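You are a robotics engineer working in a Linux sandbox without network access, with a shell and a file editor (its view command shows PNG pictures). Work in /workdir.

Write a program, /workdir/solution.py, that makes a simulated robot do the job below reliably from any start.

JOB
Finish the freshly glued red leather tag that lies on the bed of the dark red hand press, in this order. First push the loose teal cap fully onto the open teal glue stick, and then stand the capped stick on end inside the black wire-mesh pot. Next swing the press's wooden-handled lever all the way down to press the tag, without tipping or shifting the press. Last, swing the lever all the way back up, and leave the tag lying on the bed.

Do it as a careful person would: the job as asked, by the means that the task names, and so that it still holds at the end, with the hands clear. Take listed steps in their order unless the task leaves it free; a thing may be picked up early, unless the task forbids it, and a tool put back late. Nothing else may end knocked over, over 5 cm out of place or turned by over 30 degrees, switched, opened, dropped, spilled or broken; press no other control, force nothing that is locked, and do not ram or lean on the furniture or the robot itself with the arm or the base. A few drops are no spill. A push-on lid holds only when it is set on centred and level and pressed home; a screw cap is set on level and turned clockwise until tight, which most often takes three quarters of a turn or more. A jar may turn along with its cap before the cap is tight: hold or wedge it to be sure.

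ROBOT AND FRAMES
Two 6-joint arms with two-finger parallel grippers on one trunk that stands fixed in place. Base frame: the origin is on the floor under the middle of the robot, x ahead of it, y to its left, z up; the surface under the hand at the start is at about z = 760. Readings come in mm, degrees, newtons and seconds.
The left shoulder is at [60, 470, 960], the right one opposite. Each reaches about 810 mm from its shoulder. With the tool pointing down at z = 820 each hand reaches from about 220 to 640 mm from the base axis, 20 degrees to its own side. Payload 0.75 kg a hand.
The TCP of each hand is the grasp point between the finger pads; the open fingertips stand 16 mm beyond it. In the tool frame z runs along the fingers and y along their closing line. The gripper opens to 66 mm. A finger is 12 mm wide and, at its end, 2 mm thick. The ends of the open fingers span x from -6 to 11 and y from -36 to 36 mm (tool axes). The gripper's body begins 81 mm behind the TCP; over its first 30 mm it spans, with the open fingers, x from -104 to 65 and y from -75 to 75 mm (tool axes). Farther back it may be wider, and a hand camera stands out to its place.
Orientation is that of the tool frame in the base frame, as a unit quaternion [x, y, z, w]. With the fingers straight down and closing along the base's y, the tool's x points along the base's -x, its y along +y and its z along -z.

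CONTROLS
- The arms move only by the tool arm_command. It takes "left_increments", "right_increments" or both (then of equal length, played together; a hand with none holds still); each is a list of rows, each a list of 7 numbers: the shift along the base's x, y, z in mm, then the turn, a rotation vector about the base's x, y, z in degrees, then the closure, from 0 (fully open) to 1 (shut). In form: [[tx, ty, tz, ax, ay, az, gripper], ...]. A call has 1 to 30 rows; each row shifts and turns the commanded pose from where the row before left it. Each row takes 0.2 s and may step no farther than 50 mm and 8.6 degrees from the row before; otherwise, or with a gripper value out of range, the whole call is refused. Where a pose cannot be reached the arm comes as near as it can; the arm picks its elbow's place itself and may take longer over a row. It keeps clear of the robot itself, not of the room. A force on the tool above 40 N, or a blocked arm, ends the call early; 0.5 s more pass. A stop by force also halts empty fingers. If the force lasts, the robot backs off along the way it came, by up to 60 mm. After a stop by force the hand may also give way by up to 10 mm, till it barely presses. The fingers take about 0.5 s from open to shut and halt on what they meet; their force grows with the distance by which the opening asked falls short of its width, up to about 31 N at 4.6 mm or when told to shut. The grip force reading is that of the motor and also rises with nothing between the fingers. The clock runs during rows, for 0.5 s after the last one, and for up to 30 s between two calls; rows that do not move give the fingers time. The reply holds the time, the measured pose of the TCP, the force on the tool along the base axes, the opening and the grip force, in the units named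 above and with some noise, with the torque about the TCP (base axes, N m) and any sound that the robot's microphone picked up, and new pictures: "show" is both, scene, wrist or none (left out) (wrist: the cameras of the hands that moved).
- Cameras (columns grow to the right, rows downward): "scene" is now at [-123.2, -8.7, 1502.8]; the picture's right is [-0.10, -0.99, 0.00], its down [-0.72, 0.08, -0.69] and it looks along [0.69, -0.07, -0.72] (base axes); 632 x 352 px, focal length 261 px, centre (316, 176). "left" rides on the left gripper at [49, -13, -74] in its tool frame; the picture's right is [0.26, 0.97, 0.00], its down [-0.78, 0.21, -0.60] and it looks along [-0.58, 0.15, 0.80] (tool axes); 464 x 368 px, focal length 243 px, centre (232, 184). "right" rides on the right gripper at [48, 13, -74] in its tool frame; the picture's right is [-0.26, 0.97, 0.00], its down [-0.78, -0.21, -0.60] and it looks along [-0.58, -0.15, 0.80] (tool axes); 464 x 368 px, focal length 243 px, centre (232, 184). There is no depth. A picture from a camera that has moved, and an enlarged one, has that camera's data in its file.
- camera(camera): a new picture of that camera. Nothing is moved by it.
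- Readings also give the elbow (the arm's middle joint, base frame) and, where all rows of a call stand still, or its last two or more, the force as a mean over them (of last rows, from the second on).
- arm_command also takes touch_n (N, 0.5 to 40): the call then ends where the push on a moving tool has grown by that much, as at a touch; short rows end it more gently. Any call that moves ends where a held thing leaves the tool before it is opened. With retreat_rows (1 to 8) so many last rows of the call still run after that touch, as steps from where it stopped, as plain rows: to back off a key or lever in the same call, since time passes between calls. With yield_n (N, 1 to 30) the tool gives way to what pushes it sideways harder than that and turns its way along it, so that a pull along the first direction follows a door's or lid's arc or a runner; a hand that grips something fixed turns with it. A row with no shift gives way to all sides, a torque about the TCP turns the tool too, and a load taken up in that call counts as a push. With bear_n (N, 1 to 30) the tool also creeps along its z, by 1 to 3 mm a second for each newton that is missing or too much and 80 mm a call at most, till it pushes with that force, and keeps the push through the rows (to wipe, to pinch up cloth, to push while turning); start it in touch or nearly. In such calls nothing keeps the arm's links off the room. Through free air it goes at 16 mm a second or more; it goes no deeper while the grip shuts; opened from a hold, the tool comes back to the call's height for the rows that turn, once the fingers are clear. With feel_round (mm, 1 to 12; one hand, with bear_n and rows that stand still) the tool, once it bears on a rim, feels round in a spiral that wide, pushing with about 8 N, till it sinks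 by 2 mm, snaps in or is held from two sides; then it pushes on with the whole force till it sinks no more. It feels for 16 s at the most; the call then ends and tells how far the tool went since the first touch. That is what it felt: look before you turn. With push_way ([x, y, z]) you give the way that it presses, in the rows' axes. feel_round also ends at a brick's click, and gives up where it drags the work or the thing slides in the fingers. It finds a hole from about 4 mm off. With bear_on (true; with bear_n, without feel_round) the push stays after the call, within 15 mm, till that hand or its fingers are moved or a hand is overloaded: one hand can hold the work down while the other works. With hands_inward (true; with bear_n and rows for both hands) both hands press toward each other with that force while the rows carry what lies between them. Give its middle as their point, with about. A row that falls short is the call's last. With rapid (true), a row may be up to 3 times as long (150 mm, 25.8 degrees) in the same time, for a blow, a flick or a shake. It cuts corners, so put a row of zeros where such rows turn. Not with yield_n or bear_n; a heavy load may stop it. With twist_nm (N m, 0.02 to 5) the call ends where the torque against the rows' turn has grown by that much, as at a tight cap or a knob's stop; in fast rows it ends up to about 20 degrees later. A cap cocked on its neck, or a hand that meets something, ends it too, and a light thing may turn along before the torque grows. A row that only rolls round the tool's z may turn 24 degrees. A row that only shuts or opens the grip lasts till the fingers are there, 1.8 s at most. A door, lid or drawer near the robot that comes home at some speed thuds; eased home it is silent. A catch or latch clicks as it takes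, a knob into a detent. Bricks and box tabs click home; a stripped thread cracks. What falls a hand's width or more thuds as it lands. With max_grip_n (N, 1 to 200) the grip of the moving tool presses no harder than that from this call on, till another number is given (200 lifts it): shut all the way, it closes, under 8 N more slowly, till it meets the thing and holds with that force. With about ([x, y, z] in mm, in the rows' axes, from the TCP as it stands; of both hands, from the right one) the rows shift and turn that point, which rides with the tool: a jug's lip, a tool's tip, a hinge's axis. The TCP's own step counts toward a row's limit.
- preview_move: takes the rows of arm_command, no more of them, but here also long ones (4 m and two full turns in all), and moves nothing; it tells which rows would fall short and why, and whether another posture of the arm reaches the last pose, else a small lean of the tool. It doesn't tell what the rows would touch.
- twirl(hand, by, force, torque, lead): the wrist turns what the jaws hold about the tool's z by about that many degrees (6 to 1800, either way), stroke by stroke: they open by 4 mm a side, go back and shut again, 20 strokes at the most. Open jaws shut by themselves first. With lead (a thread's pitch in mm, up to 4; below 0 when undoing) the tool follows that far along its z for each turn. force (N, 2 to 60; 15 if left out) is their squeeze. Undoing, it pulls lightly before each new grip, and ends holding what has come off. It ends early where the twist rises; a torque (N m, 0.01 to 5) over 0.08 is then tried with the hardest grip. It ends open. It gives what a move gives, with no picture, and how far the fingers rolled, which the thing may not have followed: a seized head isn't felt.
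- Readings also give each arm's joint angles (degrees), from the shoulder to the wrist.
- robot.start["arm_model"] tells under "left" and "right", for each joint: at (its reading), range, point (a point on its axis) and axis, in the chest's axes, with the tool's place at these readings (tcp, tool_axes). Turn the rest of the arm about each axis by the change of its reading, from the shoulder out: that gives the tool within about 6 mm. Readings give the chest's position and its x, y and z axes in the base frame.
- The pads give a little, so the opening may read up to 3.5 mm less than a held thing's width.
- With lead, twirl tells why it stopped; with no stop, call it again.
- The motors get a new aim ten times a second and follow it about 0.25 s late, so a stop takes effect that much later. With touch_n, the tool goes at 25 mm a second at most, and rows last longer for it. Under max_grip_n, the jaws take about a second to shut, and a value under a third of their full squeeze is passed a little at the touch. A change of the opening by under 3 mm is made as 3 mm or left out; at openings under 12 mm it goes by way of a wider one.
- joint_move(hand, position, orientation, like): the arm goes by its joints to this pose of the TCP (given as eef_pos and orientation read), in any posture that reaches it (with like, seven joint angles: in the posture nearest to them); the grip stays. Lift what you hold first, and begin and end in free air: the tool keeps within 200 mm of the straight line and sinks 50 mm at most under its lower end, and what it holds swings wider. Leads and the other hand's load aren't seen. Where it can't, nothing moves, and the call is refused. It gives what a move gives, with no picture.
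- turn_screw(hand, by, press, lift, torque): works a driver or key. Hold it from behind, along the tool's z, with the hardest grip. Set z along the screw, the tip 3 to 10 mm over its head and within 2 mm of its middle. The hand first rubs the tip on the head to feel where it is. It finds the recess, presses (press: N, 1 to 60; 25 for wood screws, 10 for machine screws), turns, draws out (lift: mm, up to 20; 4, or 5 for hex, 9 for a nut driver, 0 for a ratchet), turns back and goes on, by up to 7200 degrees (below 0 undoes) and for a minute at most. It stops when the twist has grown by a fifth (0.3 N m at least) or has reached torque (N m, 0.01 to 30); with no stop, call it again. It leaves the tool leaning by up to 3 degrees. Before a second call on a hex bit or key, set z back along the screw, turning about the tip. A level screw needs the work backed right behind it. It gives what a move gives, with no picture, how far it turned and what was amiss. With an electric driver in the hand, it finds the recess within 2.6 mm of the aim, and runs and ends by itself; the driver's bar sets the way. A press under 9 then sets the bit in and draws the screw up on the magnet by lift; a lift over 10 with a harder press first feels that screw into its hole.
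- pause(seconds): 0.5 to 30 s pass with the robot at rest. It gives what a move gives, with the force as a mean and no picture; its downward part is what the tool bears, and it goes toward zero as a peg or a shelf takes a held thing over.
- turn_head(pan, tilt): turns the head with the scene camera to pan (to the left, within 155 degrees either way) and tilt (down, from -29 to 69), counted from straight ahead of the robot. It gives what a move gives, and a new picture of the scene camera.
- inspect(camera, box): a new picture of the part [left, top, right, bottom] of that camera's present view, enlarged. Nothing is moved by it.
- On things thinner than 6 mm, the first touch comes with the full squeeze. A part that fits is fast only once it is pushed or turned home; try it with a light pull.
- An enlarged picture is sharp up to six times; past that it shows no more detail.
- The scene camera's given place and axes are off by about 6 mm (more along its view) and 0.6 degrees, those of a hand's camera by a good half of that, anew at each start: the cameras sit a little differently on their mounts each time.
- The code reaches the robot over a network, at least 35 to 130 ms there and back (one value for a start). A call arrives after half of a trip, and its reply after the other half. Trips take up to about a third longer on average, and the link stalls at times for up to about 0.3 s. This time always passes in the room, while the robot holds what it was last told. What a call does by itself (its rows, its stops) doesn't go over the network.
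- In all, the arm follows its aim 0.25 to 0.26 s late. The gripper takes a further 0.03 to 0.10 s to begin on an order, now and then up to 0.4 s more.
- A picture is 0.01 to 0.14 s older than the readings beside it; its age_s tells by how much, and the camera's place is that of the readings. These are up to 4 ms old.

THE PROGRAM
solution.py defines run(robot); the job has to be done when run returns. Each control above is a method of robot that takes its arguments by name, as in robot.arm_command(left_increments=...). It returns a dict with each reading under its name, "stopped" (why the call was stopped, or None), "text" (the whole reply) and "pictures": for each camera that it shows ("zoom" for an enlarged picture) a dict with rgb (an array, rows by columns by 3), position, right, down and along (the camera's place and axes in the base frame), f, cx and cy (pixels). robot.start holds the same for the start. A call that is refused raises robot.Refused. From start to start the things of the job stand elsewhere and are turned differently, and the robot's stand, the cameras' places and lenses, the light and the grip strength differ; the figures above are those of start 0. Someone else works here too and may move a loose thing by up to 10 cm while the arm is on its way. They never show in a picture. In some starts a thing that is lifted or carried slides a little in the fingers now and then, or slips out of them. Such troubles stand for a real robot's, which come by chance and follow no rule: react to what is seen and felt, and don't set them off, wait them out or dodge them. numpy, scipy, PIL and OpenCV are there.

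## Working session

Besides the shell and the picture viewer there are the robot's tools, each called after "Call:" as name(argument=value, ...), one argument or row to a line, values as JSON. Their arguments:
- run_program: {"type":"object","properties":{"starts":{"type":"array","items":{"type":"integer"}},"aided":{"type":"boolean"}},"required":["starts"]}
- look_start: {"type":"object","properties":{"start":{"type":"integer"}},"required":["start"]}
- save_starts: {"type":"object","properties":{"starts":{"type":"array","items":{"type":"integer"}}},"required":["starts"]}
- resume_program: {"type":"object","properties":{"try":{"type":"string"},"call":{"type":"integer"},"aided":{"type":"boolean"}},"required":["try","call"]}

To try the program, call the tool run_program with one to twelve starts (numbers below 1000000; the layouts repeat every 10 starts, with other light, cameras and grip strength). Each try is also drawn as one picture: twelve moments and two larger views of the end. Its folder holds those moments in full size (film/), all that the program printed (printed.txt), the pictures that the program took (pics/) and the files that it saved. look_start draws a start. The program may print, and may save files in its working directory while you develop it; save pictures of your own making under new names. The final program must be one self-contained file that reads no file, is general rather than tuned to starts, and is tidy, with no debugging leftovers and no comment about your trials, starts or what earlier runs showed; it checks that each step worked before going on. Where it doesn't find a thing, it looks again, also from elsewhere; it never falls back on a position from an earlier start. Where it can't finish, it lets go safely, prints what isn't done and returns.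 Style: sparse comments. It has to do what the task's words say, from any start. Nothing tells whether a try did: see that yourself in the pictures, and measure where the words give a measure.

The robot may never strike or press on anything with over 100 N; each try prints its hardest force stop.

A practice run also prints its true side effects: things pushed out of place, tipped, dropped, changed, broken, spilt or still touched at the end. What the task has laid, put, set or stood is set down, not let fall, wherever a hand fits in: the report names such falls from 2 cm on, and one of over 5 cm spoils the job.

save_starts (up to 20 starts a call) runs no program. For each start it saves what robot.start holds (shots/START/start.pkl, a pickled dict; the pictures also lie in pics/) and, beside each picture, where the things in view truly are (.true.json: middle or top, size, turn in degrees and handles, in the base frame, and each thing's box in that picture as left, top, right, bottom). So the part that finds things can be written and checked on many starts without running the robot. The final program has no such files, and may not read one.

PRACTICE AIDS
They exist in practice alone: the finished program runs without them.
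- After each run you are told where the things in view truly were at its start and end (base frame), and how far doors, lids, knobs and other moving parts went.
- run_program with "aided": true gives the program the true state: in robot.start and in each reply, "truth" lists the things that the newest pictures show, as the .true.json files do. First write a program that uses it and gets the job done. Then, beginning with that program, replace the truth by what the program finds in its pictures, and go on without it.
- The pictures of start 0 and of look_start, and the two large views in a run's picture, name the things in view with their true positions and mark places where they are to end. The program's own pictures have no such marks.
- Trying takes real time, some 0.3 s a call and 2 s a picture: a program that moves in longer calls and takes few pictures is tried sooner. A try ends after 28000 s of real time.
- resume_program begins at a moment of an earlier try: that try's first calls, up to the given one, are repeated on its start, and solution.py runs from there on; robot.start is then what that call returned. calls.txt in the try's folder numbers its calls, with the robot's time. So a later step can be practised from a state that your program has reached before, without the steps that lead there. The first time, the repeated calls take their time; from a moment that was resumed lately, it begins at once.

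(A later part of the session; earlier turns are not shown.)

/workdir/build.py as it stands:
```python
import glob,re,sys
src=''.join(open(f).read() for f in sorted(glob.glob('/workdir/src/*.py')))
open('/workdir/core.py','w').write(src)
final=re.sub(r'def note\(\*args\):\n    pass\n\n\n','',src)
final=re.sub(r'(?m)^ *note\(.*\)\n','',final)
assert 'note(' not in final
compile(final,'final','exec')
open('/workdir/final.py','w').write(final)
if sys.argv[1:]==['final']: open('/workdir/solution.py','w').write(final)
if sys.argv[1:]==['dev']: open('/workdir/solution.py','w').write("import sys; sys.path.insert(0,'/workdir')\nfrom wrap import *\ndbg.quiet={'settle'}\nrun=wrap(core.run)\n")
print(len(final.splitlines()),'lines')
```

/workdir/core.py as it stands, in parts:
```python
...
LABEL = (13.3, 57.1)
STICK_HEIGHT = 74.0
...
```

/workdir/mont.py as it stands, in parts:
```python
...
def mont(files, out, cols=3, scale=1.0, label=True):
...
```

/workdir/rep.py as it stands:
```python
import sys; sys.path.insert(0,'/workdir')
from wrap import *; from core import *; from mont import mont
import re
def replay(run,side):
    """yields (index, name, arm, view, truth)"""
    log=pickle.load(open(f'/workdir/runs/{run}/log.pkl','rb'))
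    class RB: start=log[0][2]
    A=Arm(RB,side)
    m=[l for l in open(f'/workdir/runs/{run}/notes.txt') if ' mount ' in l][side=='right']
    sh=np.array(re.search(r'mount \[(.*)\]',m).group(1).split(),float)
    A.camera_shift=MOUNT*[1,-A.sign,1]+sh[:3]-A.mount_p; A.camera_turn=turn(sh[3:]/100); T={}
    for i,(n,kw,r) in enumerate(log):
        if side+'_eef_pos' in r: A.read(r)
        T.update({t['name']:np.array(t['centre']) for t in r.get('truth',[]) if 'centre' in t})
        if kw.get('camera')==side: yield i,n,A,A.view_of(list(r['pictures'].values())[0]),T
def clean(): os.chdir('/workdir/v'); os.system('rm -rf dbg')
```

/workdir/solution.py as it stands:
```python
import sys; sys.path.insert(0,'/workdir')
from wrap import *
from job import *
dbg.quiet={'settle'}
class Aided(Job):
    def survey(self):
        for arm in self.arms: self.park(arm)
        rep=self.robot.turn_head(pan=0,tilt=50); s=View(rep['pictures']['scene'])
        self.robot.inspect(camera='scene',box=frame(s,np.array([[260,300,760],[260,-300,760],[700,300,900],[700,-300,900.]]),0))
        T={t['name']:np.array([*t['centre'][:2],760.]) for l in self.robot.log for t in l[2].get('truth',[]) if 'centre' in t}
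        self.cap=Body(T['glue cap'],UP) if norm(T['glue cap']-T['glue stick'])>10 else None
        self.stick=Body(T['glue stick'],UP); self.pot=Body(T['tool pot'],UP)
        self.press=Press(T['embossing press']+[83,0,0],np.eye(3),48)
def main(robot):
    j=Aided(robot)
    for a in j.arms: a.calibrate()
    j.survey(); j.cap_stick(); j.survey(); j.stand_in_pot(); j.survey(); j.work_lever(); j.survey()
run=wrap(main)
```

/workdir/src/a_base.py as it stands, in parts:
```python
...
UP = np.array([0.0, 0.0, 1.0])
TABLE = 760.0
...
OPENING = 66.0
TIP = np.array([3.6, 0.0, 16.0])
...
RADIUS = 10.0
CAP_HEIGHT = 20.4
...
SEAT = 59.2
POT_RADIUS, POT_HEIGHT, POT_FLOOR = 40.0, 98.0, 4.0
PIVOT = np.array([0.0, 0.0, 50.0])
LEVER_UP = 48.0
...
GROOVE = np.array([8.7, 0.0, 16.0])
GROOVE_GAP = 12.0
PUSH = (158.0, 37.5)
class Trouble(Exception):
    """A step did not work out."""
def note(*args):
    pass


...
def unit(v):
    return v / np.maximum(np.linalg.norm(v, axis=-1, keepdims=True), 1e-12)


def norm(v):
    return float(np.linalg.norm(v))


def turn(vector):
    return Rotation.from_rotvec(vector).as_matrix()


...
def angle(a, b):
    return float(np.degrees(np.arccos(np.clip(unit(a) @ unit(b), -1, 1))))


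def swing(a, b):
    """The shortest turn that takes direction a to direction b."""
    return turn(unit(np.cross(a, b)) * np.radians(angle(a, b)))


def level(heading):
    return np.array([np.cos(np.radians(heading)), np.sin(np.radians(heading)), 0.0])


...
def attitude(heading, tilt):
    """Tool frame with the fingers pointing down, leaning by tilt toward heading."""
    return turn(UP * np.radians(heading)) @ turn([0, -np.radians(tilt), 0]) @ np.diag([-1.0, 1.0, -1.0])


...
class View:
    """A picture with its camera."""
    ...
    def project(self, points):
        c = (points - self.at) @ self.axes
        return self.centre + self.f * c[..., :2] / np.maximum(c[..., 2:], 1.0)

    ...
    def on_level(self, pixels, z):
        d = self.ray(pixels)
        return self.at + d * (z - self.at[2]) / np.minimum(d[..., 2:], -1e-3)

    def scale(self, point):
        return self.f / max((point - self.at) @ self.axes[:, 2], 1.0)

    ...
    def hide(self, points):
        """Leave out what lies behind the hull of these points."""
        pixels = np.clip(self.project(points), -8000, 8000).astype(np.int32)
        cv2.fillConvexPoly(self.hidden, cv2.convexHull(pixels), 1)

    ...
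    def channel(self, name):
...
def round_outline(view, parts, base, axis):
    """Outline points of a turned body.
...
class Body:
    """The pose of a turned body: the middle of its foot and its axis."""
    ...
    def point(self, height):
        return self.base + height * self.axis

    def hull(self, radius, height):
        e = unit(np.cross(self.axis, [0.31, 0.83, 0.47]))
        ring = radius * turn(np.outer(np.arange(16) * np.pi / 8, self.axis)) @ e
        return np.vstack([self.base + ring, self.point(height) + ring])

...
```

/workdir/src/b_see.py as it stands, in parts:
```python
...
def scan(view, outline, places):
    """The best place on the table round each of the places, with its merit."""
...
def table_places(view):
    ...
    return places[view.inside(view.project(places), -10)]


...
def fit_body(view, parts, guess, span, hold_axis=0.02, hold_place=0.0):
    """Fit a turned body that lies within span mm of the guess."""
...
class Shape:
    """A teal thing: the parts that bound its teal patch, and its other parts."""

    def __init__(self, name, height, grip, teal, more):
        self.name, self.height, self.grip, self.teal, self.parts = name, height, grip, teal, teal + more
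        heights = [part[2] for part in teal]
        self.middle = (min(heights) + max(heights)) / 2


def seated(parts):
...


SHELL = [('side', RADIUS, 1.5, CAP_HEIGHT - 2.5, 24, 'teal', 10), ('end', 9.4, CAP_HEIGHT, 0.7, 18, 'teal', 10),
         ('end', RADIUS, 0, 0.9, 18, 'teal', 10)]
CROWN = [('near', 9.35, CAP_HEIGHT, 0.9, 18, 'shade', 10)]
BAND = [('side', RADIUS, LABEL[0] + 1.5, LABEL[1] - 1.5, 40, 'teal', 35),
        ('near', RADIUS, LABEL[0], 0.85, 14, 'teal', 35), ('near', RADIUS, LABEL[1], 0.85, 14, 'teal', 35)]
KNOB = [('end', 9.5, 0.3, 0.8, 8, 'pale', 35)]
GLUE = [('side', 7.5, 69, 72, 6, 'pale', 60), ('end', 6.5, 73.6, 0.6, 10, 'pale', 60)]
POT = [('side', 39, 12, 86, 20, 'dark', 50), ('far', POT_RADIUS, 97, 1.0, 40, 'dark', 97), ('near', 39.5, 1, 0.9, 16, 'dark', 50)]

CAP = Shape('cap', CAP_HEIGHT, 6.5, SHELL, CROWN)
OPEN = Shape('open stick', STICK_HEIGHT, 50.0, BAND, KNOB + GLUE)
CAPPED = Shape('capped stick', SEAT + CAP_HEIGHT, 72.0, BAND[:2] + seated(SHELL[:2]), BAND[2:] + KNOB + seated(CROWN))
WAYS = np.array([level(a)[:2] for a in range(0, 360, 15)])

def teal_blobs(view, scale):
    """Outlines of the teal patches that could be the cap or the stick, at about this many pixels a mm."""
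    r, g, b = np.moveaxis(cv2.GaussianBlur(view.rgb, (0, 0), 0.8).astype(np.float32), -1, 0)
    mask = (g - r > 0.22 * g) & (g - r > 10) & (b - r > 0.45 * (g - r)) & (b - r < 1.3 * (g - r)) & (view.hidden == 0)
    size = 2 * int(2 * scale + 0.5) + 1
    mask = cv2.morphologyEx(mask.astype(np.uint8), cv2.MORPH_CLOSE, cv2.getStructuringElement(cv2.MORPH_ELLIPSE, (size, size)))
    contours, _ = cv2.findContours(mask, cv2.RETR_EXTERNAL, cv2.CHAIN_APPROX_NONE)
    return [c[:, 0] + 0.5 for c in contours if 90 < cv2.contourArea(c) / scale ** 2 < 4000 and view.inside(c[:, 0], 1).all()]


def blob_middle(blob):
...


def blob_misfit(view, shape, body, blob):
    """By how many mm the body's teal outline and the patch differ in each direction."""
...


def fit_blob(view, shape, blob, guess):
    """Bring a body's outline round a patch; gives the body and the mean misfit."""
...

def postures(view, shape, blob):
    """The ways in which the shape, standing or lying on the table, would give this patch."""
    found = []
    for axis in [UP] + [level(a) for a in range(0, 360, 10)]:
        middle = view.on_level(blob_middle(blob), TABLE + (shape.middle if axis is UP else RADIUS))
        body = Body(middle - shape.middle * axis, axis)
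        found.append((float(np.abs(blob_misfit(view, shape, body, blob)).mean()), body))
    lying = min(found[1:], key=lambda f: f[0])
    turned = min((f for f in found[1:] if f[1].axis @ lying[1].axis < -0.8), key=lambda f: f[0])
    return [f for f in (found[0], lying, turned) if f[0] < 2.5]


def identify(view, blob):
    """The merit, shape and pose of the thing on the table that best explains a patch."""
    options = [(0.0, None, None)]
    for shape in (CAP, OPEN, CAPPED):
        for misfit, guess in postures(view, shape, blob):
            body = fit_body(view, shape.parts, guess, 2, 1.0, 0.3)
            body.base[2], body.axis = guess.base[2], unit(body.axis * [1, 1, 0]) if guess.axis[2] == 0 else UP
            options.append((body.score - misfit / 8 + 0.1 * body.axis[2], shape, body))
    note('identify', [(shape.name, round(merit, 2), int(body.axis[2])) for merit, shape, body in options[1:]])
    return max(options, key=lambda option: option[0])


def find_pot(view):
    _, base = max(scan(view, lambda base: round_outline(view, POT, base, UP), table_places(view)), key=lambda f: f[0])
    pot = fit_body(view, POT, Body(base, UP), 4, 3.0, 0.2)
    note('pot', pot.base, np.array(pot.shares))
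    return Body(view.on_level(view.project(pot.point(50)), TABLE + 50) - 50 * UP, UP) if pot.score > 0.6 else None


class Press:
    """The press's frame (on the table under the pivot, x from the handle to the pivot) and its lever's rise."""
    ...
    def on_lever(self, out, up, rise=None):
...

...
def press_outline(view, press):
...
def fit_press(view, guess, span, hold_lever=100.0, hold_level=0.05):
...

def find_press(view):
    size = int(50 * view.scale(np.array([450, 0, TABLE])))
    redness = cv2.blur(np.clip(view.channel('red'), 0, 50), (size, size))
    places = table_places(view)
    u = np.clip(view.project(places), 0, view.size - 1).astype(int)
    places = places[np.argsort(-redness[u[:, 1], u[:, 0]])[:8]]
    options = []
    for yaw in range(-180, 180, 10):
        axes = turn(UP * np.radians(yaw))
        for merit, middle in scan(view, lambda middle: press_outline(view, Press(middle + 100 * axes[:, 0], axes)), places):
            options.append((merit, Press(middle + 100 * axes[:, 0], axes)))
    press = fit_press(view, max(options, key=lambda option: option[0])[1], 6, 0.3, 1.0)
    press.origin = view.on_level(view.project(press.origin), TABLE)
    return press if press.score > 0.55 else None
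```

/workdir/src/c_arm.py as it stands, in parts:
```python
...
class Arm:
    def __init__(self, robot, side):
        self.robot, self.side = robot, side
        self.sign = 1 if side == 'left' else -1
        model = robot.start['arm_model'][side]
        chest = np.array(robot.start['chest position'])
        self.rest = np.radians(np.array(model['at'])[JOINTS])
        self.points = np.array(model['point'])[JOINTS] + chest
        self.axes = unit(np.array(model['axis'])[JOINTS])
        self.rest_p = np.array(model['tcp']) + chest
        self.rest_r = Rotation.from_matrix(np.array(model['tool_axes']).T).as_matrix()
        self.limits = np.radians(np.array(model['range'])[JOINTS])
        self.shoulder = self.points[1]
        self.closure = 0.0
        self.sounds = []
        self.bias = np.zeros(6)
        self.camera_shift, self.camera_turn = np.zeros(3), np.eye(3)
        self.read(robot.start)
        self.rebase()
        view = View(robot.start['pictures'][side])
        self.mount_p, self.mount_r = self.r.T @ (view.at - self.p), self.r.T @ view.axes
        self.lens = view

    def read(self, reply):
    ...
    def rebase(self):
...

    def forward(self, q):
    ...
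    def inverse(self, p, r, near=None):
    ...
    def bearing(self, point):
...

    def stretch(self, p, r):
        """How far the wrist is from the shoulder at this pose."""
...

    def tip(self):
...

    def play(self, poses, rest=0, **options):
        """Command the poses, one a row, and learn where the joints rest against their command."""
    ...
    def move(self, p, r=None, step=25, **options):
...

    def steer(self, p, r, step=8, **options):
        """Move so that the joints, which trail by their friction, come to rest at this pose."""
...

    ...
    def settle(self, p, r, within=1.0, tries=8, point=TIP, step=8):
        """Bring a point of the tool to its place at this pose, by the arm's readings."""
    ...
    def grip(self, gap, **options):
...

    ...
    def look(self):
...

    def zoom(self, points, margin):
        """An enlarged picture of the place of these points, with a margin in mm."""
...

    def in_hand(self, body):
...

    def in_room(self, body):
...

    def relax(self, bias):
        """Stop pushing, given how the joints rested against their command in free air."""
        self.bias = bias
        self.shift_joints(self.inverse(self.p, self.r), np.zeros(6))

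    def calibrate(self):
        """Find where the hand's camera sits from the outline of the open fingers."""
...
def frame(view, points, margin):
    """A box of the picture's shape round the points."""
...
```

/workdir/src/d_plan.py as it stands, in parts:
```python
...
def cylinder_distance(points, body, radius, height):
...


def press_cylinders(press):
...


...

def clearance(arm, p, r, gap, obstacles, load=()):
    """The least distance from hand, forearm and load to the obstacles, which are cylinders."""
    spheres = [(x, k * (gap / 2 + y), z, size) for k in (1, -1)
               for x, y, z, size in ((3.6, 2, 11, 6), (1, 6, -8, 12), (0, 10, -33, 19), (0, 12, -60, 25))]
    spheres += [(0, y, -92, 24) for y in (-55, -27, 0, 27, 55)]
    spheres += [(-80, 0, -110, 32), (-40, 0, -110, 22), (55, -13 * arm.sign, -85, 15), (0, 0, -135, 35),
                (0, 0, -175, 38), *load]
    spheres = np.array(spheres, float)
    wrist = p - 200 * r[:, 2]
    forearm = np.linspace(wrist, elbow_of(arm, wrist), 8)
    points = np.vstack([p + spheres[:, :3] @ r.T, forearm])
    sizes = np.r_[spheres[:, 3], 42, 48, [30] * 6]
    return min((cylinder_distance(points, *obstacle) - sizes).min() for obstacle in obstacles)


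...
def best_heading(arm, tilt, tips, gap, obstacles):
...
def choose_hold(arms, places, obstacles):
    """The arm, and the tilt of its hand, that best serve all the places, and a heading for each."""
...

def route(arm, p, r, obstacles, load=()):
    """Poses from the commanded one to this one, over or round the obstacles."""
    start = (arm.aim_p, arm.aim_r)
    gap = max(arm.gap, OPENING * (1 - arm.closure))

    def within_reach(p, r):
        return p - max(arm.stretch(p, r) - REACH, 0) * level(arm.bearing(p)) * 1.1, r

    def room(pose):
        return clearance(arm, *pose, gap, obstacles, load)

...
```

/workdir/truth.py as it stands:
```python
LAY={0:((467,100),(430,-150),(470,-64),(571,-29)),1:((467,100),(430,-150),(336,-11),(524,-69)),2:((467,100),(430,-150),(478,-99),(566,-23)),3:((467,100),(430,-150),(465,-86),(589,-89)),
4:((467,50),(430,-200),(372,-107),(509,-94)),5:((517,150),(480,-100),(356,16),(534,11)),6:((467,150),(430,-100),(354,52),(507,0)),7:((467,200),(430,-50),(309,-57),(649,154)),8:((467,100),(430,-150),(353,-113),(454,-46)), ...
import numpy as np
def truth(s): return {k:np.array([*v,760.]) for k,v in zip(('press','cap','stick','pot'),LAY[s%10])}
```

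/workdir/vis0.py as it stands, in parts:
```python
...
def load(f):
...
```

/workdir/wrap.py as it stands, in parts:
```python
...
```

View /workdir/v/a.png

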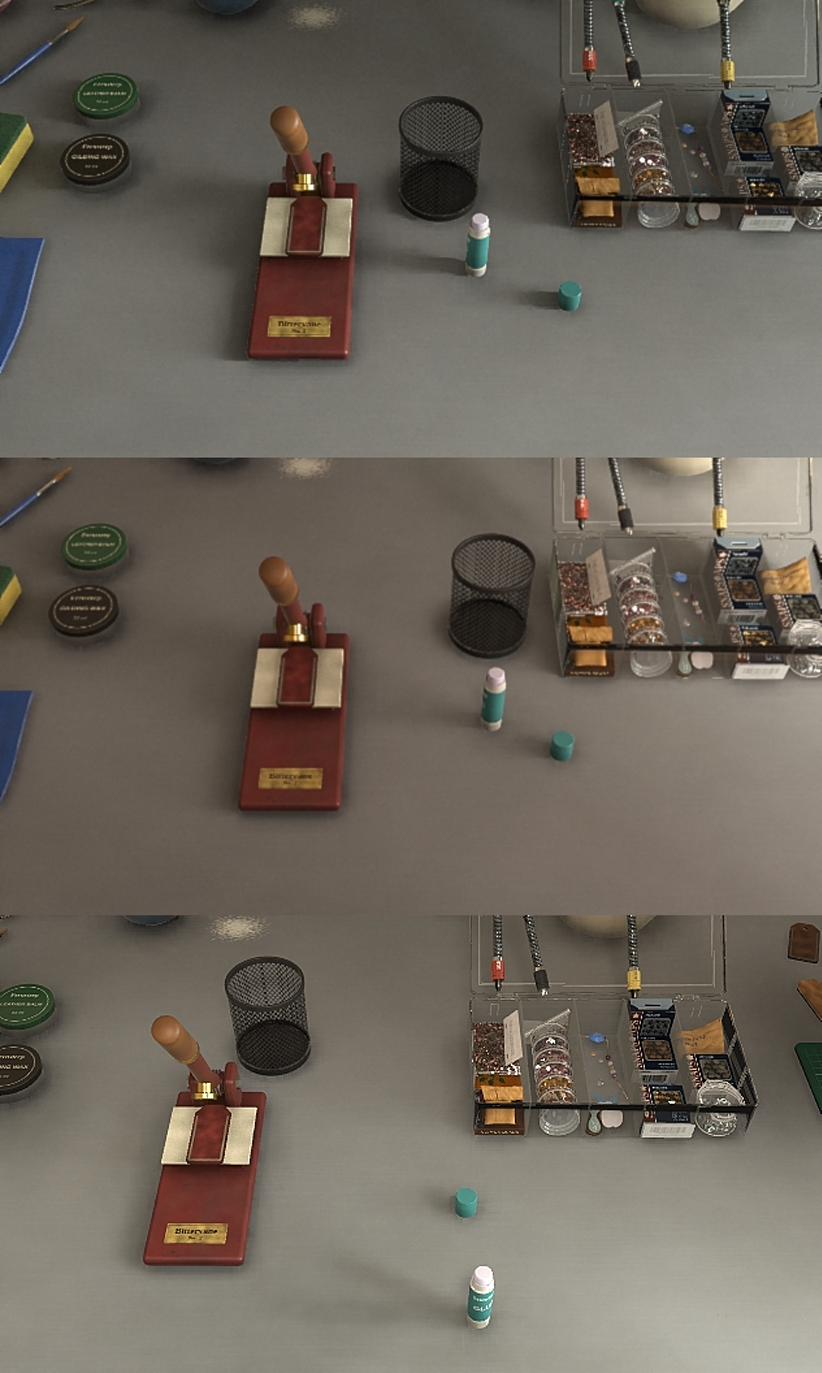

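```bash
cd /workdir && python3 - <<'E'
import re
s=open('src/b_see.py').read()
old=s[s.index('def postures('):s.index('def find_pot(')]
new='''def postures(view, shape, blob):
    """The ways in which the shape, standing or lying on the table, would give this patch."""
    found = []
    for axis in [UP] + [level(a) for a in range(0, 360, 10)]:
        z = TABLE + (shape.middle if axis is UP else RADIUS)
        middle = view.on_level(blob_middle(blob), z)
        pixels = round_outline(view, shape.teal, middle - shape.middle * axis, axis)[0]
        body = Body(2 * middle - view.on_level(blob_middle(pixels), z) - shape.middle * axis, axis)
        found.append((float(np.abs(blob_misfit(view, shape, body, blob)).mean()), body))
    lying = min(found[1:], key=lambda f: f[0])
    turned = min((f for f in found[1:] if f[1].axis @ lying[1].axis < -0.8), key=lambda f: f[0])
    return [f for f in (found[0], lying, turned) if f[0] < 2.5]


def identify(view, blob):
    """The merit, shape and pose of the thing on the table that best explains a patch."""
    options = [(0.0, None, None)]
    for shape in SHAPES:
        for misfit, guess in postures(view, shape, blob):
            body = fit_body(view, shape.parts, guess, 2, 1.0, 0.3)
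            body.base, body.axis = guess.base, UP if guess.upright() else unit(body.axis * [1, 1, 0])
            options.append((body.score - misfit / 8 + 0.1 * body.axis[2], shape, body))
    note('identify', [(shape.name, round(merit, 2), int(body.axis[2])) for merit, shape, body in options[1:]])
    return max(options, key=lambda option: option[0])


'''
s=s.replace(old,new).replace("WAYS = np.array","SHAPES = (CAP, OPEN, CAPPED)\nWAYS = np.array")
open('src/b_see.py','w').write(s)
s=open('src/a_base.py').read()
s=s.replace('''    def hull(self''','''    def upright(self):
        return angle(self.axis, UP) < 12

    def hull(self''')
open('src/a_base.py','w').write(s)

s=open('src/c_arm.py').read()
s=s.replace('''        self.sounds = []
''','''        self.sounds = []
        self.holding = self.held = None
''')
s=s.replace('''    def relax(self, bias):''','''    def past_load(self, view):
        if self.holding:
            view.hide(self.in_room(self.held).hull(RADIUS + 1.5, self.holding.height))
        return view

    def pressing(self, bias):
        """How many mm deeper the command lies than it would in free air, where the joints had this bias."""
        return self.p[2] - self.forward(self.inverse(self.p, self.r) + self.bias - bias)[0][2]

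    def relax(self, bias):''')
s=s.replace('''        """Stop pushing, given how the joints rested against their command in free air."""
''','')
open('src/c_arm.py','w').write(s)

s=open('src/d_plan.py').read()
s=s.replace("def clearance(arm, p, r, gap, obstacles, load=()):","def clearance(arm, p, r, gap, obstacles):")
s=s.replace('''(0, 0, -135, 35),
                (0, 0, -175, 38), *load]
''','''(0, 0, -135, 35), (0, 0, -175, 38)]
    if arm.holding:
        spheres += [(*arm.held.point(height), 13) for height in np.arange(9, arm.holding.height, 16)]
''')
s=s.replace("def route(arm, p, r, obstacles, load=()):","def route(arm, p, r, obstacles):").replace("clearance(arm, *pose, gap, obstacles, load)","clearance(arm, *pose, gap, obstacles)")
s=s.replace("return min((cylinder_distance(points, *obstacle) - sizes).min() for obstacle in obstacles)","return min(((cylinder_distance(points, *obstacle) - sizes).min() for obstacle in obstacles), default=100.0)")
open('src/d_plan.py','w').write(s)
E
cat > src/e_job.py <<'E'


# ---------------------------------------------------------------- the job

HEAD_LOOKS = [(0, 50, (260, 700), (-300, 300)), (-20, 48, (200, 800), (-520, 60)), (20, 48, (200, 800), (-60, 520))]
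HAND_LOOKS = [(330, 130, -10), (420, 30, -45), (400, 300, 0)]


class Job:
    def __init__(self, robot):
        self.robot = robot
        self.arms = [Arm(robot, 'left'), Arm(robot, 'right')]
        self.cap = self.stick = self.pot = self.press = self.shape = None
        self.taken_from = None
        self.seated = self.pressed = False

    # ------------------------------------------------------------ getting about

    def obstacles(self, *without):
        things = [(self.cap, RADIUS, CAP_HEIGHT), (self.stick, RADIUS, CAPPED.height), (self.pot, POT_RADIUS, POT_HEIGHT)]
        things = [thing for thing in things if thing[0] is not None and thing[0] not in without]
        return things + (press_cylinders(self.press) if self.press else [])

    def go(self, arm, p, r, without=()):
        if not arm.play(route(arm, p, r, self.obstacles(*without)), rest=1):
            raise Trouble('the arm was stopped on its way')

    def park(self, arm):
        p = np.array([260.0, 330.0 * arm.sign, 1100.0])
        arm.closure = 0.0
        if norm(arm.aim_p - p) > 1:
            self.go(arm, p, attitude(-20 * arm.sign, 0))

    def prepare(self):
        for arm in self.arms:
            if not arm.calibrate():
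                self.park(arm)
                arm.calibrate()

    # ------------------------------------------------------------ finding things

    def outlooks(self):
        """Pictures of the table, each with a way to enlarge a place: from the head, then from the hands."""
        for pan, tilt, (near, far), sides in HEAD_LOOKS:
            wide = View(self.robot.turn_head(pan=pan, tilt=tilt)['pictures']['scene'])

            def enlarge(points, margin):
                return View(self.robot.inspect(camera='scene', box=frame(wide, points, margin))['pictures']['zoom'])

            yield enlarge(np.array([[x, y, z] for x, z in ((near, TABLE), (far, TABLE + 140)) for y in sides]), 0), enlarge
        for arm in self.arms[::-1]:
            for x, y, heading in HAND_LOOKS:
                self.go(arm, np.array([x, y * arm.sign, TABLE + 290]), attitude(heading * arm.sign, 0))
                yield arm.look(), arm.zoom
            self.park(arm)

    def survey(self):
        for arm in self.arms:
            self.park(arm)
        press = pot = None
        found = {}
        for view, enlarge in self.outlooks():
            press = press or find_press(view, self.press)
            pot = pot or find_pot(view)
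            for merit, shape, body in teal_things(view, enlarge):
                if merit > found.get(shape is CAP, (0.6,))[0]:
                    found[shape is CAP] = merit, shape, body
            self.press, self.pot = press or self.press, pot or self.pot
            _, _, self.cap = found.get(True, (0, None, None))
            _, self.shape, self.stick = found.get(False, (0, None, None))
            if self.shape is CAPPED:
                self.cap = None
            note('survey', self.shape and self.shape.name, *[b and b.base for b in (self.cap, self.stick, pot)], press and press.origin)
            if press and pot and (self.shape is CAPPED or self.stick and self.cap):
                return
        raise Trouble('not all things of the job are in sight')

    def track(self, arm, shape, guess, span=10):
        view = arm.zoom([guess.base, guess.point(shape.height)], 14 + span / 2)
        body = fit_body(view if shape is arm.holding else arm.past_load(view), shape.parts, guess, span)
        note('track', shape.name, body.base, np.degrees(body.axis[:2]), np.array(body.shares))
        return body

    def sight(self, arm, shape, guess):
        """Find a teal thing with the hand's camera, also if it has been moved."""
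        view = arm.past_load(arm.look())
        found = []
        for blob in teal_blobs(view, view.scale(guess.point(shape.middle))):
            body, misfit = fit_blob(view, shape, blob, guess)
            shift = body.base - guess.base
            note('blob', shift, misfit)
            if norm(shift) < 135 and abs(shift[2]) < 35 and misfit < 2:
                found.append((misfit + abs(shift[2]) / 20, body, 10))
        for _, body, span in sorted(found, key=lambda f: f[0])[:2] + [(0, guess, 24)]:
            body = self.track(arm, shape, body, span)
            if body.score > 0.5 and angle(body.axis, guess.axis) < 12:
                return body
        raise Trouble(f'the {shape.name} is not where it was seen')

    def follow(self, arm, shape, guess):
        body = self.track(arm, shape, guess)
        if body.score > 0.45 and norm(body.base - guess.base) < 12:
            return body
        return self.sight(arm, shape, guess)

    def follow_pot(self, arm, guess, span):
        view = arm.past_load(arm.look())
        pot = fit_body(view, POT, guess, span, 3.0, 0.03 if span > 10 else 0.3)
        if pot.shares[1] < 0.8 and span > 10:
            moved = find_pot(view)
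            pot = fit_body(view, POT, Body(moved.base, guess.axis), 16, 3.0, 0.03) if moved else pot
        note('follow pot', pot.base, np.degrees(pot.axis[:2]), np.array(pot.shares))
        if pot.shares[1] < 0.7:
            raise Trouble('the pot is not where it was seen')
        return pot

    # ------------------------------------------------------------ taking and setting down

    def grasp(self, arm, shape, body, heading, tilt):
        """Shut the fingers on a standing thing."""
        aside = heading - arm.bearing(body.base)
        arm.closure = 0.25
        r = attitude(heading, tilt)
        self.go(arm, body.point(shape.grip) - r @ (TIP + [0, 0, 110 if shape is CAP else 70]), r, [body])
        expected, body = body, self.sight(arm, shape, body)
        for back in (50, 20, 0, 0, 0, 0):
            if norm((body.base - expected.base)[:2]) > 40:
                raise Trouble(f'the {shape.name} has been moved')
            r = swing(UP, body.axis) @ attitude(arm.bearing(body.base) + aside, tilt)
            arm.settle(body.point(shape.grip) - r @ (TIP + [0, 0, back]), r, 1.0 + back / 15, 4)
            body = self.follow(arm, shape, body)
            miss = arm.r.T @ (body.point(shape.grip) - arm.tip())
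            note('grasp', back, miss)
            if back == 0 and np.all(np.abs(miss) < [2, 2.5, 2.5]):
                break
        else:
            raise Trouble(f'the fingers did not get round the {shape.name}')
        held = arm.in_hand(body)
        arm.grip(0)
        note('gap', arm.gap)
        if not 16.5 < arm.gap < 22:
            raise Trouble(f'the {shape.name} is not between the fingers')
        arm.holding, arm.held, self.taken_from = shape, held, (arm.p, arm.r)
        return body

    def lift(self, arm):
        arm.steer(arm.p + 35 * arm.r @ arm.held.axis, arm.r)
        self.feel(arm)

    def feel(self, arm):
        """Look anew how the thing lies in the fingers."""
        shape = arm.holding
        if arm.gap > 12:
            body = self.track(arm, shape, arm.in_room(arm.held), 6)
            if body.score > 0.4:
                arm.held = arm.in_hand(body)
                return
        raise Trouble(f'the {shape.name} has slipped')

    def set_down(self, arm, depth, gap):
        """Lower the held thing by up to depth till it stands, let go and rise."""
        axis, r, start = arm.r @ arm.held.axis, arm.r, arm.p
        arm.settle(start - 3 * axis, r, 1, 1)
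        bias = arm.bias
        for _ in range(int(depth / 2)):
            sunk = (start - arm.p) @ axis
            arm.settle(start - (sunk + 3) * axis, r, 1, 1)
            note('down', sunk, arm.pressing(bias), arm.force[2])
            if arm.pressing(bias) > 6 or sunk > depth:
                break
        arm.relax(bias)
        self.let_go(arm, gap)

    def let_go(self, arm, gap):
        axis, r, start = arm.r @ arm.held.axis, arm.r, arm.p
        arm.grip(gap)
        arm.play([], rest=2)
        arm.holding = arm.held = None
        for rise in (6, 14, 30, 55):
            arm.settle(start + rise * axis, r, 3, 1)

    def recover(self):
        """Put back what a hand still holds, and clear both hands."""
        for arm in self.arms:
            arm.rebase()
            if arm.holding and arm.gap > 12:
                p, r = self.taken_from
                arm.steer(arm.p + max(TABLE + POT_HEIGHT + 20 - arm.in_room(arm.held).base[2], 0) * UP, arm.r)
                self.go(arm, p + 40 * UP, r)
                arm.settle(p + 18 * UP, r, 2, 3)
                self.set_down(arm, 30, 45)
            arm.holding = arm.held = None
            if arm.p[2] < TABLE + 200:
                arm.steer(arm.p + 60 * UP, arm.r)

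    # ------------------------------------------------------------ the cap

    def cap_stick(self):
        def tips(stick):
            return [stick.point(66), stick.point(115)]

        def pose(height):
            r = attitude(arm.bearing(stick.base) + aside, tilt)
            r = swing(r @ arm.held.axis, stick.axis) @ r
            return stick.point(height) - r @ arm.held.base, r

        places = [([self.cap.point(6), self.cap.point(70)], 50), (tips(self.stick), 20)]
        _, arm, tilt, headings = choose_hold(self.arms, places, self.obstacles(self.cap, self.stick))
        note('hold', arm.side, tilt, headings)
        self.grasp(arm, CAP, self.cap, headings[0], tilt)
        self.cap = None
        self.lift(arm)
        for _ in range(3):
            stick = self.stick
            cost, heading = best_heading(arm, tilt, tips(stick), 20, self.obstacles(stick))
            if cost > 80:
                raise Trouble('the stick is out of reach with this grip')
            aside = heading - arm.bearing(stick.base)
            p, r = pose(115)
            self.go(arm, p + 5 * level(heading) - 25 * arm.sign * r[:, 1], r)
            self.feel(arm)
            self.stick = self.sight(arm, OPEN, stick)
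            if norm((self.stick.base - stick.base)[:2]) < 40:
                break
        stick = self.stick
        arm.settle(*pose(97), 3, 3, arm.held.base)
        self.feel(arm)
        stick = self.follow(arm, OPEN, stick)
        for _ in range(4):
            for attempt in range(8):
                arm.settle(*pose(78 if attempt else 82), 0.7, 5, arm.held.base)
                stick, height, off = self.cap_on(arm, stick)
                if attempt and off < 1.0 and height < 81:
                    break
            else:
                raise Trouble('the cap did not come in line with the stick')
            self.stick = stick
            if self.push_home(arm):
                return
            stick = self.stick
        raise Trouble('the cap does not go on')

    def cap_on(self, arm, stick):
        """The stick, how high on it the held cap's rim is, and how far off its axis."""
        view = arm.zoom([stick.base, stick.point(100)], 12)
        cap = fit_body(view, CAP.parts, arm.in_room(arm.held), 3)
        if arm.gap < 12 or cap.score < 0.4:
            raise Trouble('the cap has slipped')
        arm.held = arm.in_hand(cap)
        stick = fit_body(arm.past_load(view), BAND + KNOB, stick, 4)
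        height = (cap.base - stick.base) @ stick.axis
        note('rel', height, (cap.base - stick.point(height))[:2], angle(cap.axis, stick.axis), stick.score, cap.score, np.degrees(stick.axis[:2]), arm.force[2])
        if stick.score < 0.4:
            raise Trouble('the stick is not under the cap')
        return stick, height, norm(cap.base - stick.point(height))

    def push_home(self, arm):
        """Lower the cap along the stick till it snaps on; gives up where it catches on the neck."""
        bias, r, heard = arm.bias, arm.r, len(arm.sounds)
        self.stick, height, off = self.cap_on(arm, self.stick)
        for attempt in range(30):
            wait = off > 0.9 and 68 < height < 71 and attempt < 10
            arm.settle(self.stick.point(height - (0.5 if wait else 4)) - r @ arm.held.base, r, 0.7, 1, arm.held.base)
            self.stick, height, off = self.cap_on(arm, self.stick)
            push = arm.pressing(bias)
            note('push', push, arm.sounds[heard:])
            self.seated = height < SEAT + 2.5 and 'snap' in arm.sounds[heard:] or height < SEAT + 0.8 and push > 35
            if self.seated or push > (45 if height < SEAT + 4 else 14):
                break
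        arm.relax(bias)
        if self.seated:
            self.let_go(arm, 45)
        return self.seated

    # ------------------------------------------------------------ the pot

    def in_pot(self):
        return self.shape is CAPPED and self.stick.upright() and norm((self.stick.base - self.pot.base)[:2]) < POT_RADIUS

    def stand_in_pot(self):
        def tips(arm, pot):
            return [pot.point(height) + 15 * level(arm.bearing(pot.base)) for height in (76, 185)]

        def pose(height):
            heading = arm.bearing(pot.base) + aside
            r = attitude(heading, tilt)
            r = swing(r @ arm.held.axis, pot.axis) @ r
            beyond = min(0.55 * tilt, 19) * np.interp(height, (35, 90), (1, 0.3))
            return pot.point(height) + beyond * level(heading) - r @ arm.held.base, r

        places = [([self.stick.point(72), self.stick.point(130)], 50)]
        options = [choose_hold([arm], places + [(tips(arm, self.pot), 28)], self.obstacles(self.stick, self.pot)) for arm in self.arms]
        _, arm, tilt, headings = min(options, key=lambda option: option[0])
        note('hold', arm.side, tilt, headings)
        plumb = self.grasp(arm, CAPPED, self.stick, headings[0], tilt).axis
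        self.stick = None
        self.lift(arm)
        for _ in range(3):
            pot = Body(self.pot.base, plumb)
            cost, heading = best_heading(arm, tilt, tips(arm, pot), 28, self.obstacles(self.pot))
            if cost > 80:
                raise Trouble('the pot is out of reach with this grip')
            aside = heading - arm.bearing(pot.base)
            p, r = pose(POT_HEIGHT + 25)
            spots = [p - back * level(heading) - side * arm.sign * r[:, 1] for back, side in ((100, 90), (110, -110), (150, 0))]
            self.go(arm, max(spots, key=lambda spot: min(clearance(arm, spot, r, 20, self.obstacles()), 30)), r)
            self.feel(arm)
            self.pot = self.follow_pot(arm, pot, 25)
            if norm((self.pot.base - pot.base)[:2]) < 40:
                break
        pot = self.pot
        self.go(arm, *pose(POT_HEIGHT + 30))
        for height, span in ((POT_HEIGHT + 15, 14), (70, 10), (35, 6), (POT_FLOOR + 12, 4)):
            self.feel(arm)
            self.pot = pot = self.follow_pot(arm, pot, span)
            arm.settle(*pose(height), 2, 4, arm.held.point(70))
        self.set_down(arm, 20, 28)

    # ------------------------------------------------------------ the lever

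    def work_lever(self):
        press = self.press

        def pose(rise, off=0, back=0):
            r = press.axes @ attitude(0, 12)
            return press.on_lever(PUSH[0], PUSH[1] + off, rise) - r @ (GROOVE + [0, 0, back]), r

        def reached():
            d = press.axes.T @ (arm.p + arm.r @ GROOVE - press.point(PIVOT))
            return np.degrees(np.arctan2(d[2], -d[0]) - np.arctan2(PUSH[1], PUSH[0]))

        def sweep(start, end):
            for _ in range(3):
                rises = np.linspace(start, end, int(abs(end - start) / 2) + 2)[1:]
                if arm.play([(p + lead, r) for p, _ in map(pose, rises)], rest=2):
                    break
                start = reached()
            note('lever', end, reached(), arm.gap, arm.force)
            return reached()

        arm = min(self.arms, key=lambda arm: max(arm.stretch(*pose(rise)) for rise in (0, LEVER_UP)))
        self.go(arm, *pose(LEVER_UP, -50, 110))
        press = fit_press(arm.look(), press, 25)
        if press.score < 0.4:
            raise Trouble('the press is not where it was seen')
        arm.settle(*pose(LEVER_UP, -10, 60), 2, 3, GROOVE)
        press = fit_press(arm.look(), press, 10)
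        if press.score < 0.3:
            raise Trouble('the press is not where it was seen')
        arm.closure = 1 - GROOVE_GAP / OPENING
        arm.settle(*pose(LEVER_UP, 12, 50), 3, 2, GROOVE)
        arm.settle(*pose(LEVER_UP, 8), 1.5, 4, GROOVE)
        r = arm.aim_r
        lead = press.axes[:, 1] * (press.axes[:, 1] @ (arm.aim_p - pose(LEVER_UP, 8)[0]))
        stops = (LEVER_UP + 3, 30, 10, 2, -2, -5, -8)
        rises = [sweep(start, end) for start, end in zip(stops, stops[1:])]
        if abs(rises[-1]) > 4 or rises[-3] - rises[-1] > 3:
            arm.move(arm.aim_p - 70 * press.axes[:, 0] + 30 * UP)
            raise Trouble('the lever did not come to its lower stop')
        stops = (-8, -3, 2, 7, 30, LEVER_UP + 8)
        for start, end in zip(stops, stops[1:]):
            sweep(start, end)
        arm.move(arm.aim_p - 80 * arm.r[:, 2])
        self.pressed = True

    # ------------------------------------------------------------ the order of the steps

    def left_to_do(self):
        steps = [(self.cap_stick, 'the cap is not on the glue stick', self.shape is CAPPED and self.seated),
                 (self.stand_in_pot, 'the glue stick does not stand in the pot', self.in_pot()),
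                 (self.work_lever, 'the lever has not been swung down and up', self.pressed and self.press.rise > LEVER_UP - 6)]
        while steps and steps[0][2]:
            steps.pop(0)
        return steps


def run(robot):
    job = Job(robot)
    job.prepare()
    for _ in range(12):
        try:
            job.survey()
            if not job.left_to_do():
                print('Done: the stick is capped and stands in the pot, and the tag is pressed.')
                return
            job.left_to_do()[0][0]()
        except (Trouble, robot.Refused) as trouble:
            print(f'Trying again: {trouble}.')
            job.recover()
    print('Not done: ' + '; '.join(text for _, text, _ in job.left_to_do()) + '.')
E
python3 - <<'E'
s=open('/workdir/src/b_see.py').read()
s=s.replace('''def find_pot(view):''','''def teal_things(view, enlarge):
    """What each likely teal patch of the picture is, judged from an enlarged picture of it."""
    for blob in teal_blobs(view, view.scale(view.on_level(view.centre, TABLE))):
        if any(postures(view, shape, blob) for shape in SHAPES):
            place = view.on_level(blob_middle(blob), TABLE + 25)
            close = enlarge(place, 60)
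            blobs = teal_blobs(close, close.scale(place))
            if blobs:
                yield identify(close, min(blobs, key=lambda blob: norm(blob_middle(blob) - close.project(place))))


def find_pot(view):''')
old=s[s.index('def find_press('):]
new='''def search_press(view):
    size = int(50 * view.scale(view.on_level(view.centre, TABLE)))
    redness = cv2.blur(np.clip(view.channel('red'), 0, 50), (size, size))
    places = table_places(view)
    u = np.clip(view.project(places), 0, view.size - 1).astype(int)
    places = places[np.argsort(-redness[u[:, 1], u[:, 0]])[:8]]
    options = []
    for yaw in range(-180, 180, 10):
        axes = turn(UP * np.radians(yaw))
        for merit, middle in scan(view, lambda middle: press_outline(view, Press(middle + 100 * axes[:, 0], axes)), places):
            options.append((merit, Press(middle + 100 * axes[:, 0], axes)))
    return max(options, key=lambda option: option[0])[1]


def find_press(view, last):
    press = last and fit_press(view, last, 6, 0.3, 1.0)
    if not press or press.score < 0.7:
        press = fit_press(view, search_press(view), 6, 0.3, 1.0)
    press.origin = view.on_level(view.project(press.origin), TABLE)
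    return press if press.score > 0.55 else None
'''
s=s.replace(old,new)
open('/workdir/src/b_see.py','w').write(s+'\n\n')
E
tail -c 200 src/b_see.py | cat -A | tail -4; head -3 src/c_arm.py; tail -c 50 src/c_arm.py | cat -A; python3 build.py dev
cat > v/t1.py <<'E'
from rep import *
clean()
for s in (10,13,17):
    log=pickle.load(open(f'/workdir/runs/020_start{s}/log.pkl','rb'))
    for z in [r['pictures']['zoom'] for n,kw,r in log if kw.get('camera')=='scene']:
        v=View(z); print(s,[(round(m,2),sh and sh.name,b and b.base) for m,sh,b in teal_things(v,lambda p,m:v)])
E
python3 v/t1.py
```

```text
    press.origin = view.on_level(view.project(press.origin), TABLE)$
    return press if press.score > 0.55 else None$
$
$
# ---------------------------------------------------------------- arms

def finger_outline(view, place):
 for v in (*(middle - half), *(middle + half))]$
$
$
1187 lines
[0] identify [('cap', np.float64(1.01), 1), ('cap', np.float64(0.84), 0), ('cap', np.float64(0.82), 0)]
[0] identify [('cap', np.float64(0.63), 1), ('cap', np.float64(0.54), 0), ('cap', np.float64(0.68), 0), ('open stick', np.float64(0.71), 1)]
10 [(np.float64(1.01), 'cap', array([ 419.59, -150.12,  760.  ])), (np.float64(0.71), 'open stick', array([455.71, -64.3 , 760.  ]))]
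[0] identify [('capped stick', np.float64(0.94), 1), ('capped stick', np.float64(0.59), 0), ('capped stick', np.float64(0.42), 0)]
10 [(np.float64(0.94), 'capped stick', array([462.85, -63.29, 760.  ]))]
[0] identify [('capped stick', np.float64(0.87), 1), ('capped stick', np.float64(0.56), 0)]
10 [(np.float64(0.87), 'capped stick', array([552.03, -35.74, 760.  ]))]
[0] identify [('capped stick', np.float64(0.87), 1), ('capped stick', np.float64(0.54), 0)]
10 [(np.float64(0.87), 'capped stick', array([552.03, -35.74, 760.  ]))]
[0] identify [('cap', np.float64(0.98), 1), ('cap', np.float64(0.77), 0), ('cap', np.float64(0.82), 0)]
[0] identify [('cap', np.float64(0.79), 1), ('cap', np.float64(0.66), 0), ('cap', np.float64(0.72), 0)]
13 [(np.float64(0.98), 'cap', array([ 428.64, -141.76,  760.  ])), (np.float64(0.79), 'cap', array([476.41, -80.02, 760.  ]))]
[0] identify [('cap', np.float64(0.69), 1), ('cap', np.float64(0.61), 0), ('cap', np.float64(0.59), 0), ('open stick', np.float64(0.69), 1)]
[0] identify [('cap', np.float64(0.99), 1), ('cap', np.float64(0.84), 0), ('cap', np.float64(0.82), 0)]
17 [(np.float64(0.69), 'open stick', array([306.75, -59.06, 760.  ])), (np.float64(0.99), 'cap', array([430.11, -53.53, 760.  ]))]
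```

```bash
cd /workdir && cat > v/t1.py <<'E'
from rep import *
from truth import truth
clean(); ims=[]
for s in (10,13,17):
    log=pickle.load(open(f'/workdir/runs/020_start{s}/log.pkl','rb'))
    z=[r['pictures']['zoom'] for n,kw,r in log if kw.get('camera')=='scene'][0]
    v=View(z); c=v.project(truth(s)['stick']+[0,0,35]); K=8
    b=min(teal_blobs(v,0.85),key=lambda b:norm(blob_middle(b)-c)); c=blob_middle(b).astype(int)-[25,35]
    im=cv2.resize(v.rgb[c[1]:c[1]+70,c[0]:c[0]+50,::-1],None,fx=K,fy=K,interpolation=cv2.INTER_CUBIC)
    for q in b: cv2.circle(im,tuple(((q-c)*K).astype(int)),1,(0,0,255),-1)
    middle=v.on_level(blob_middle(b),TABLE+OPEN.middle)
    px=round_outline(v,OPEN.teal,middle-OPEN.middle*UP,UP)[0]; sh=blob_middle(b)-blob_middle(px)
    for q in round_outline(v,OPEN.parts,middle-OPEN.middle*UP,UP)[0]+sh: cv2.circle(im,tuple(((q-c)*K).astype(int)),1,(0,255,255),-1)
    print([m for m,_ in postures(v,OPEN,b)],[m for m,_ in postures(v,CAP,b)])
    ims.append(im)
mont(ims,'a.png',3,1)
E
python3 v/t1.py
```

```text
[2.1612971890300687] [1.7806196739874676, 1.4889343246851372, 1.6020912542239163]
[] [0.8693384683356022, 0.7434001088405968, 0.8137040975511258]
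[2.210532910775918] [1.033464804427888, 0.9023983389736348, 1.1064536971120098]
```

View /workdir/v/a.png

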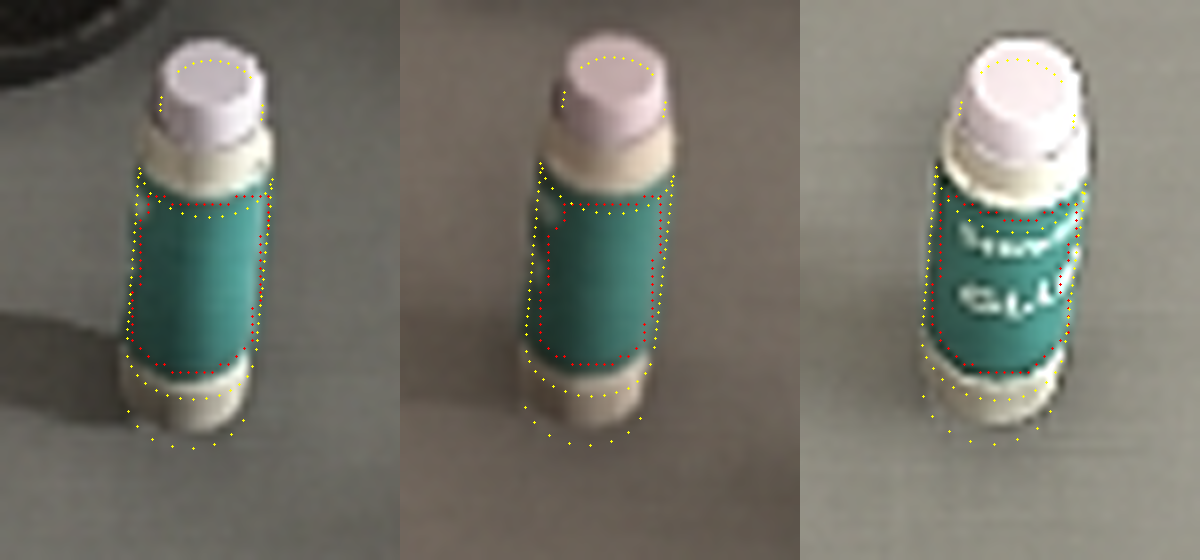

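```bash
cd /workdir && python3 - <<'E'
s=open('src/b_see.py').read()
s=s.replace('''    """A teal thing: the parts that bound its teal patch, and its other parts."""

    def __init__(self, name, height, grip, teal, more):
        self.name, self.height, self.grip, self.teal, self.parts = name, height, grip, teal, teal + more
        heights = [part[2] for part in teal]
''','''    """A teal thing: its height, the height to grip it at, its edges, and the bounds of its teal patch."""

    def __init__(self, name, height, grip, parts, teal):
        self.name, self.height, self.grip, self.parts, self.teal = name, height, grip, parts, teal
        heights = [part[2] for part in teal]
''')
old=s[s.index("CAP = Shape("):s.index("SHAPES =")]
new='''CAP = Shape('cap', CAP_HEIGHT, 6.5, SHELL + CROWN, SHELL)
OPEN = Shape('open stick', STICK_HEIGHT, 50.0, BAND + KNOB + GLUE,
             [('side', RADIUS, 15, 45, 8, 'teal', 35), BAND[1], ('near', RADIUS, LABEL[1], 0.65, 6, 'teal', 35)])
CAPPED = Shape('capped stick', SEAT + CAP_HEIGHT, 72.0, BAND + KNOB + seated(SHELL[:2] + CROWN), BAND[:2] + seated(SHELL[:2]))
'''
s=s.replace(old,new)
old=s[s.index("    r, g, b = np.moveaxis(cv2.GaussianBlur"):s.index("    contours, _ =")]
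new='''    grey = np.median(view.rgb[::4, ::4].reshape(-1, 3), 0) + 1.0
    balanced = cv2.GaussianBlur(view.rgb, (0, 0), 0.8) * np.clip(grey[1] / grey, 0.8, 1.25)
    r, g, b = np.moveaxis(balanced, -1, 0)
    mask = (g - r > 0.24 * g) & (g - r > 10) & (b - r > 0.45 * (g - r)) & (b - r < 1.3 * (g - r)) & (view.hidden == 0)
    mask = mask.astype(np.uint8)
    for operation, radius in ((cv2.MORPH_CLOSE, 2.0), (cv2.MORPH_OPEN, 1.3)):
        size = 2 * int(radius * scale + 0.5) + 1
        mask = cv2.morphologyEx(mask, operation, cv2.getStructuringElement(cv2.MORPH_ELLIPSE, (size, size)))
'''
s=s.replace(old,new)
s=s.replace("body = fit_body(view, shape.parts, guess, 2, 1.0, 0.3)","body = fit_body(view, shape.parts, guess, 3, 1.0, 0.2)")
s=s.replace("round(merit, 2), int(","round(float(merit), 2), int(")
open('src/b_see.py','w').write(s)
E
python3 build.py dev
cat > v/t1.py <<'E'
from rep import *
clean()
for s in (10,13,17):
    log=pickle.load(open(f'/workdir/runs/020_start{s}/log.pkl','rb'))
    for z in [r['pictures']['zoom'] for n,kw,r in log if kw.get('camera')=='scene']:
        v=View(z); print(s,[(round(float(m),2),sh and sh.name,b and b.base) for m,sh,b in teal_things(v,lambda p,m:v)])
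E
python3 v/t1.py
```

```text
1192 lines
[0] identify [('cap', 1.03, 1), ('cap', 0.84, 0), ('cap', 0.82, 0), ('open stick', 0.3, 1)]
[0] identify [('cap', 0.66, 1), ('cap', 0.57, 0), ('cap', 0.71, 0), ('open stick', 0.84, 1)]
10 [(1.03, 'cap', array([ 419.59, -149.51,  760.  ])), (0.84, 'open stick', array([457.72, -64.72, 760.  ]))]
[0] identify [('capped stick', 0.94, 1), ('capped stick', 0.59, 0), ('capped stick', 0.43, 0)]
10 [(0.94, 'capped stick', array([462.85, -63.29, 760.  ]))]
[0] identify [('capped stick', 0.87, 1), ('capped stick', 0.56, 0)]
10 [(0.87, 'capped stick', array([552.03, -35.74, 760.  ]))]
[0] identify [('capped stick', 0.85, 1), ('capped stick', 0.53, 0)]
10 [(0.85, 'capped stick', array([552.03, -35.74, 760.  ]))]
[0] identify [('cap', 0.97, 1), ('cap', 0.82, 0), ('cap', 0.87, 0), ('open stick', 0.32, 1)]
[0] identify [('cap', 0.71, 1), ('cap', 0.61, 0), ('cap', 0.67, 0), ('open stick', 0.78, 1)]
13 [(0.97, 'cap', array([ 429.4 , -142.45,  760.  ])), (0.78, 'open stick', array([462.96, -77.87, 760.  ]))]
[0] identify [('cap', 0.7, 1), ('cap', 0.65, 0), ('cap', 0.64, 0), ('open stick', 0.9, 1)]
[0] identify [('cap', 0.96, 1), ('cap', 0.86, 0), ('cap', 0.82, 0), ('open stick', 0.39, 1)]
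17 [(0.9, 'open stick', array([309.56, -59.54, 760.  ])), (0.96, 'cap', array([430.11, -52.91, 760.  ]))]
```

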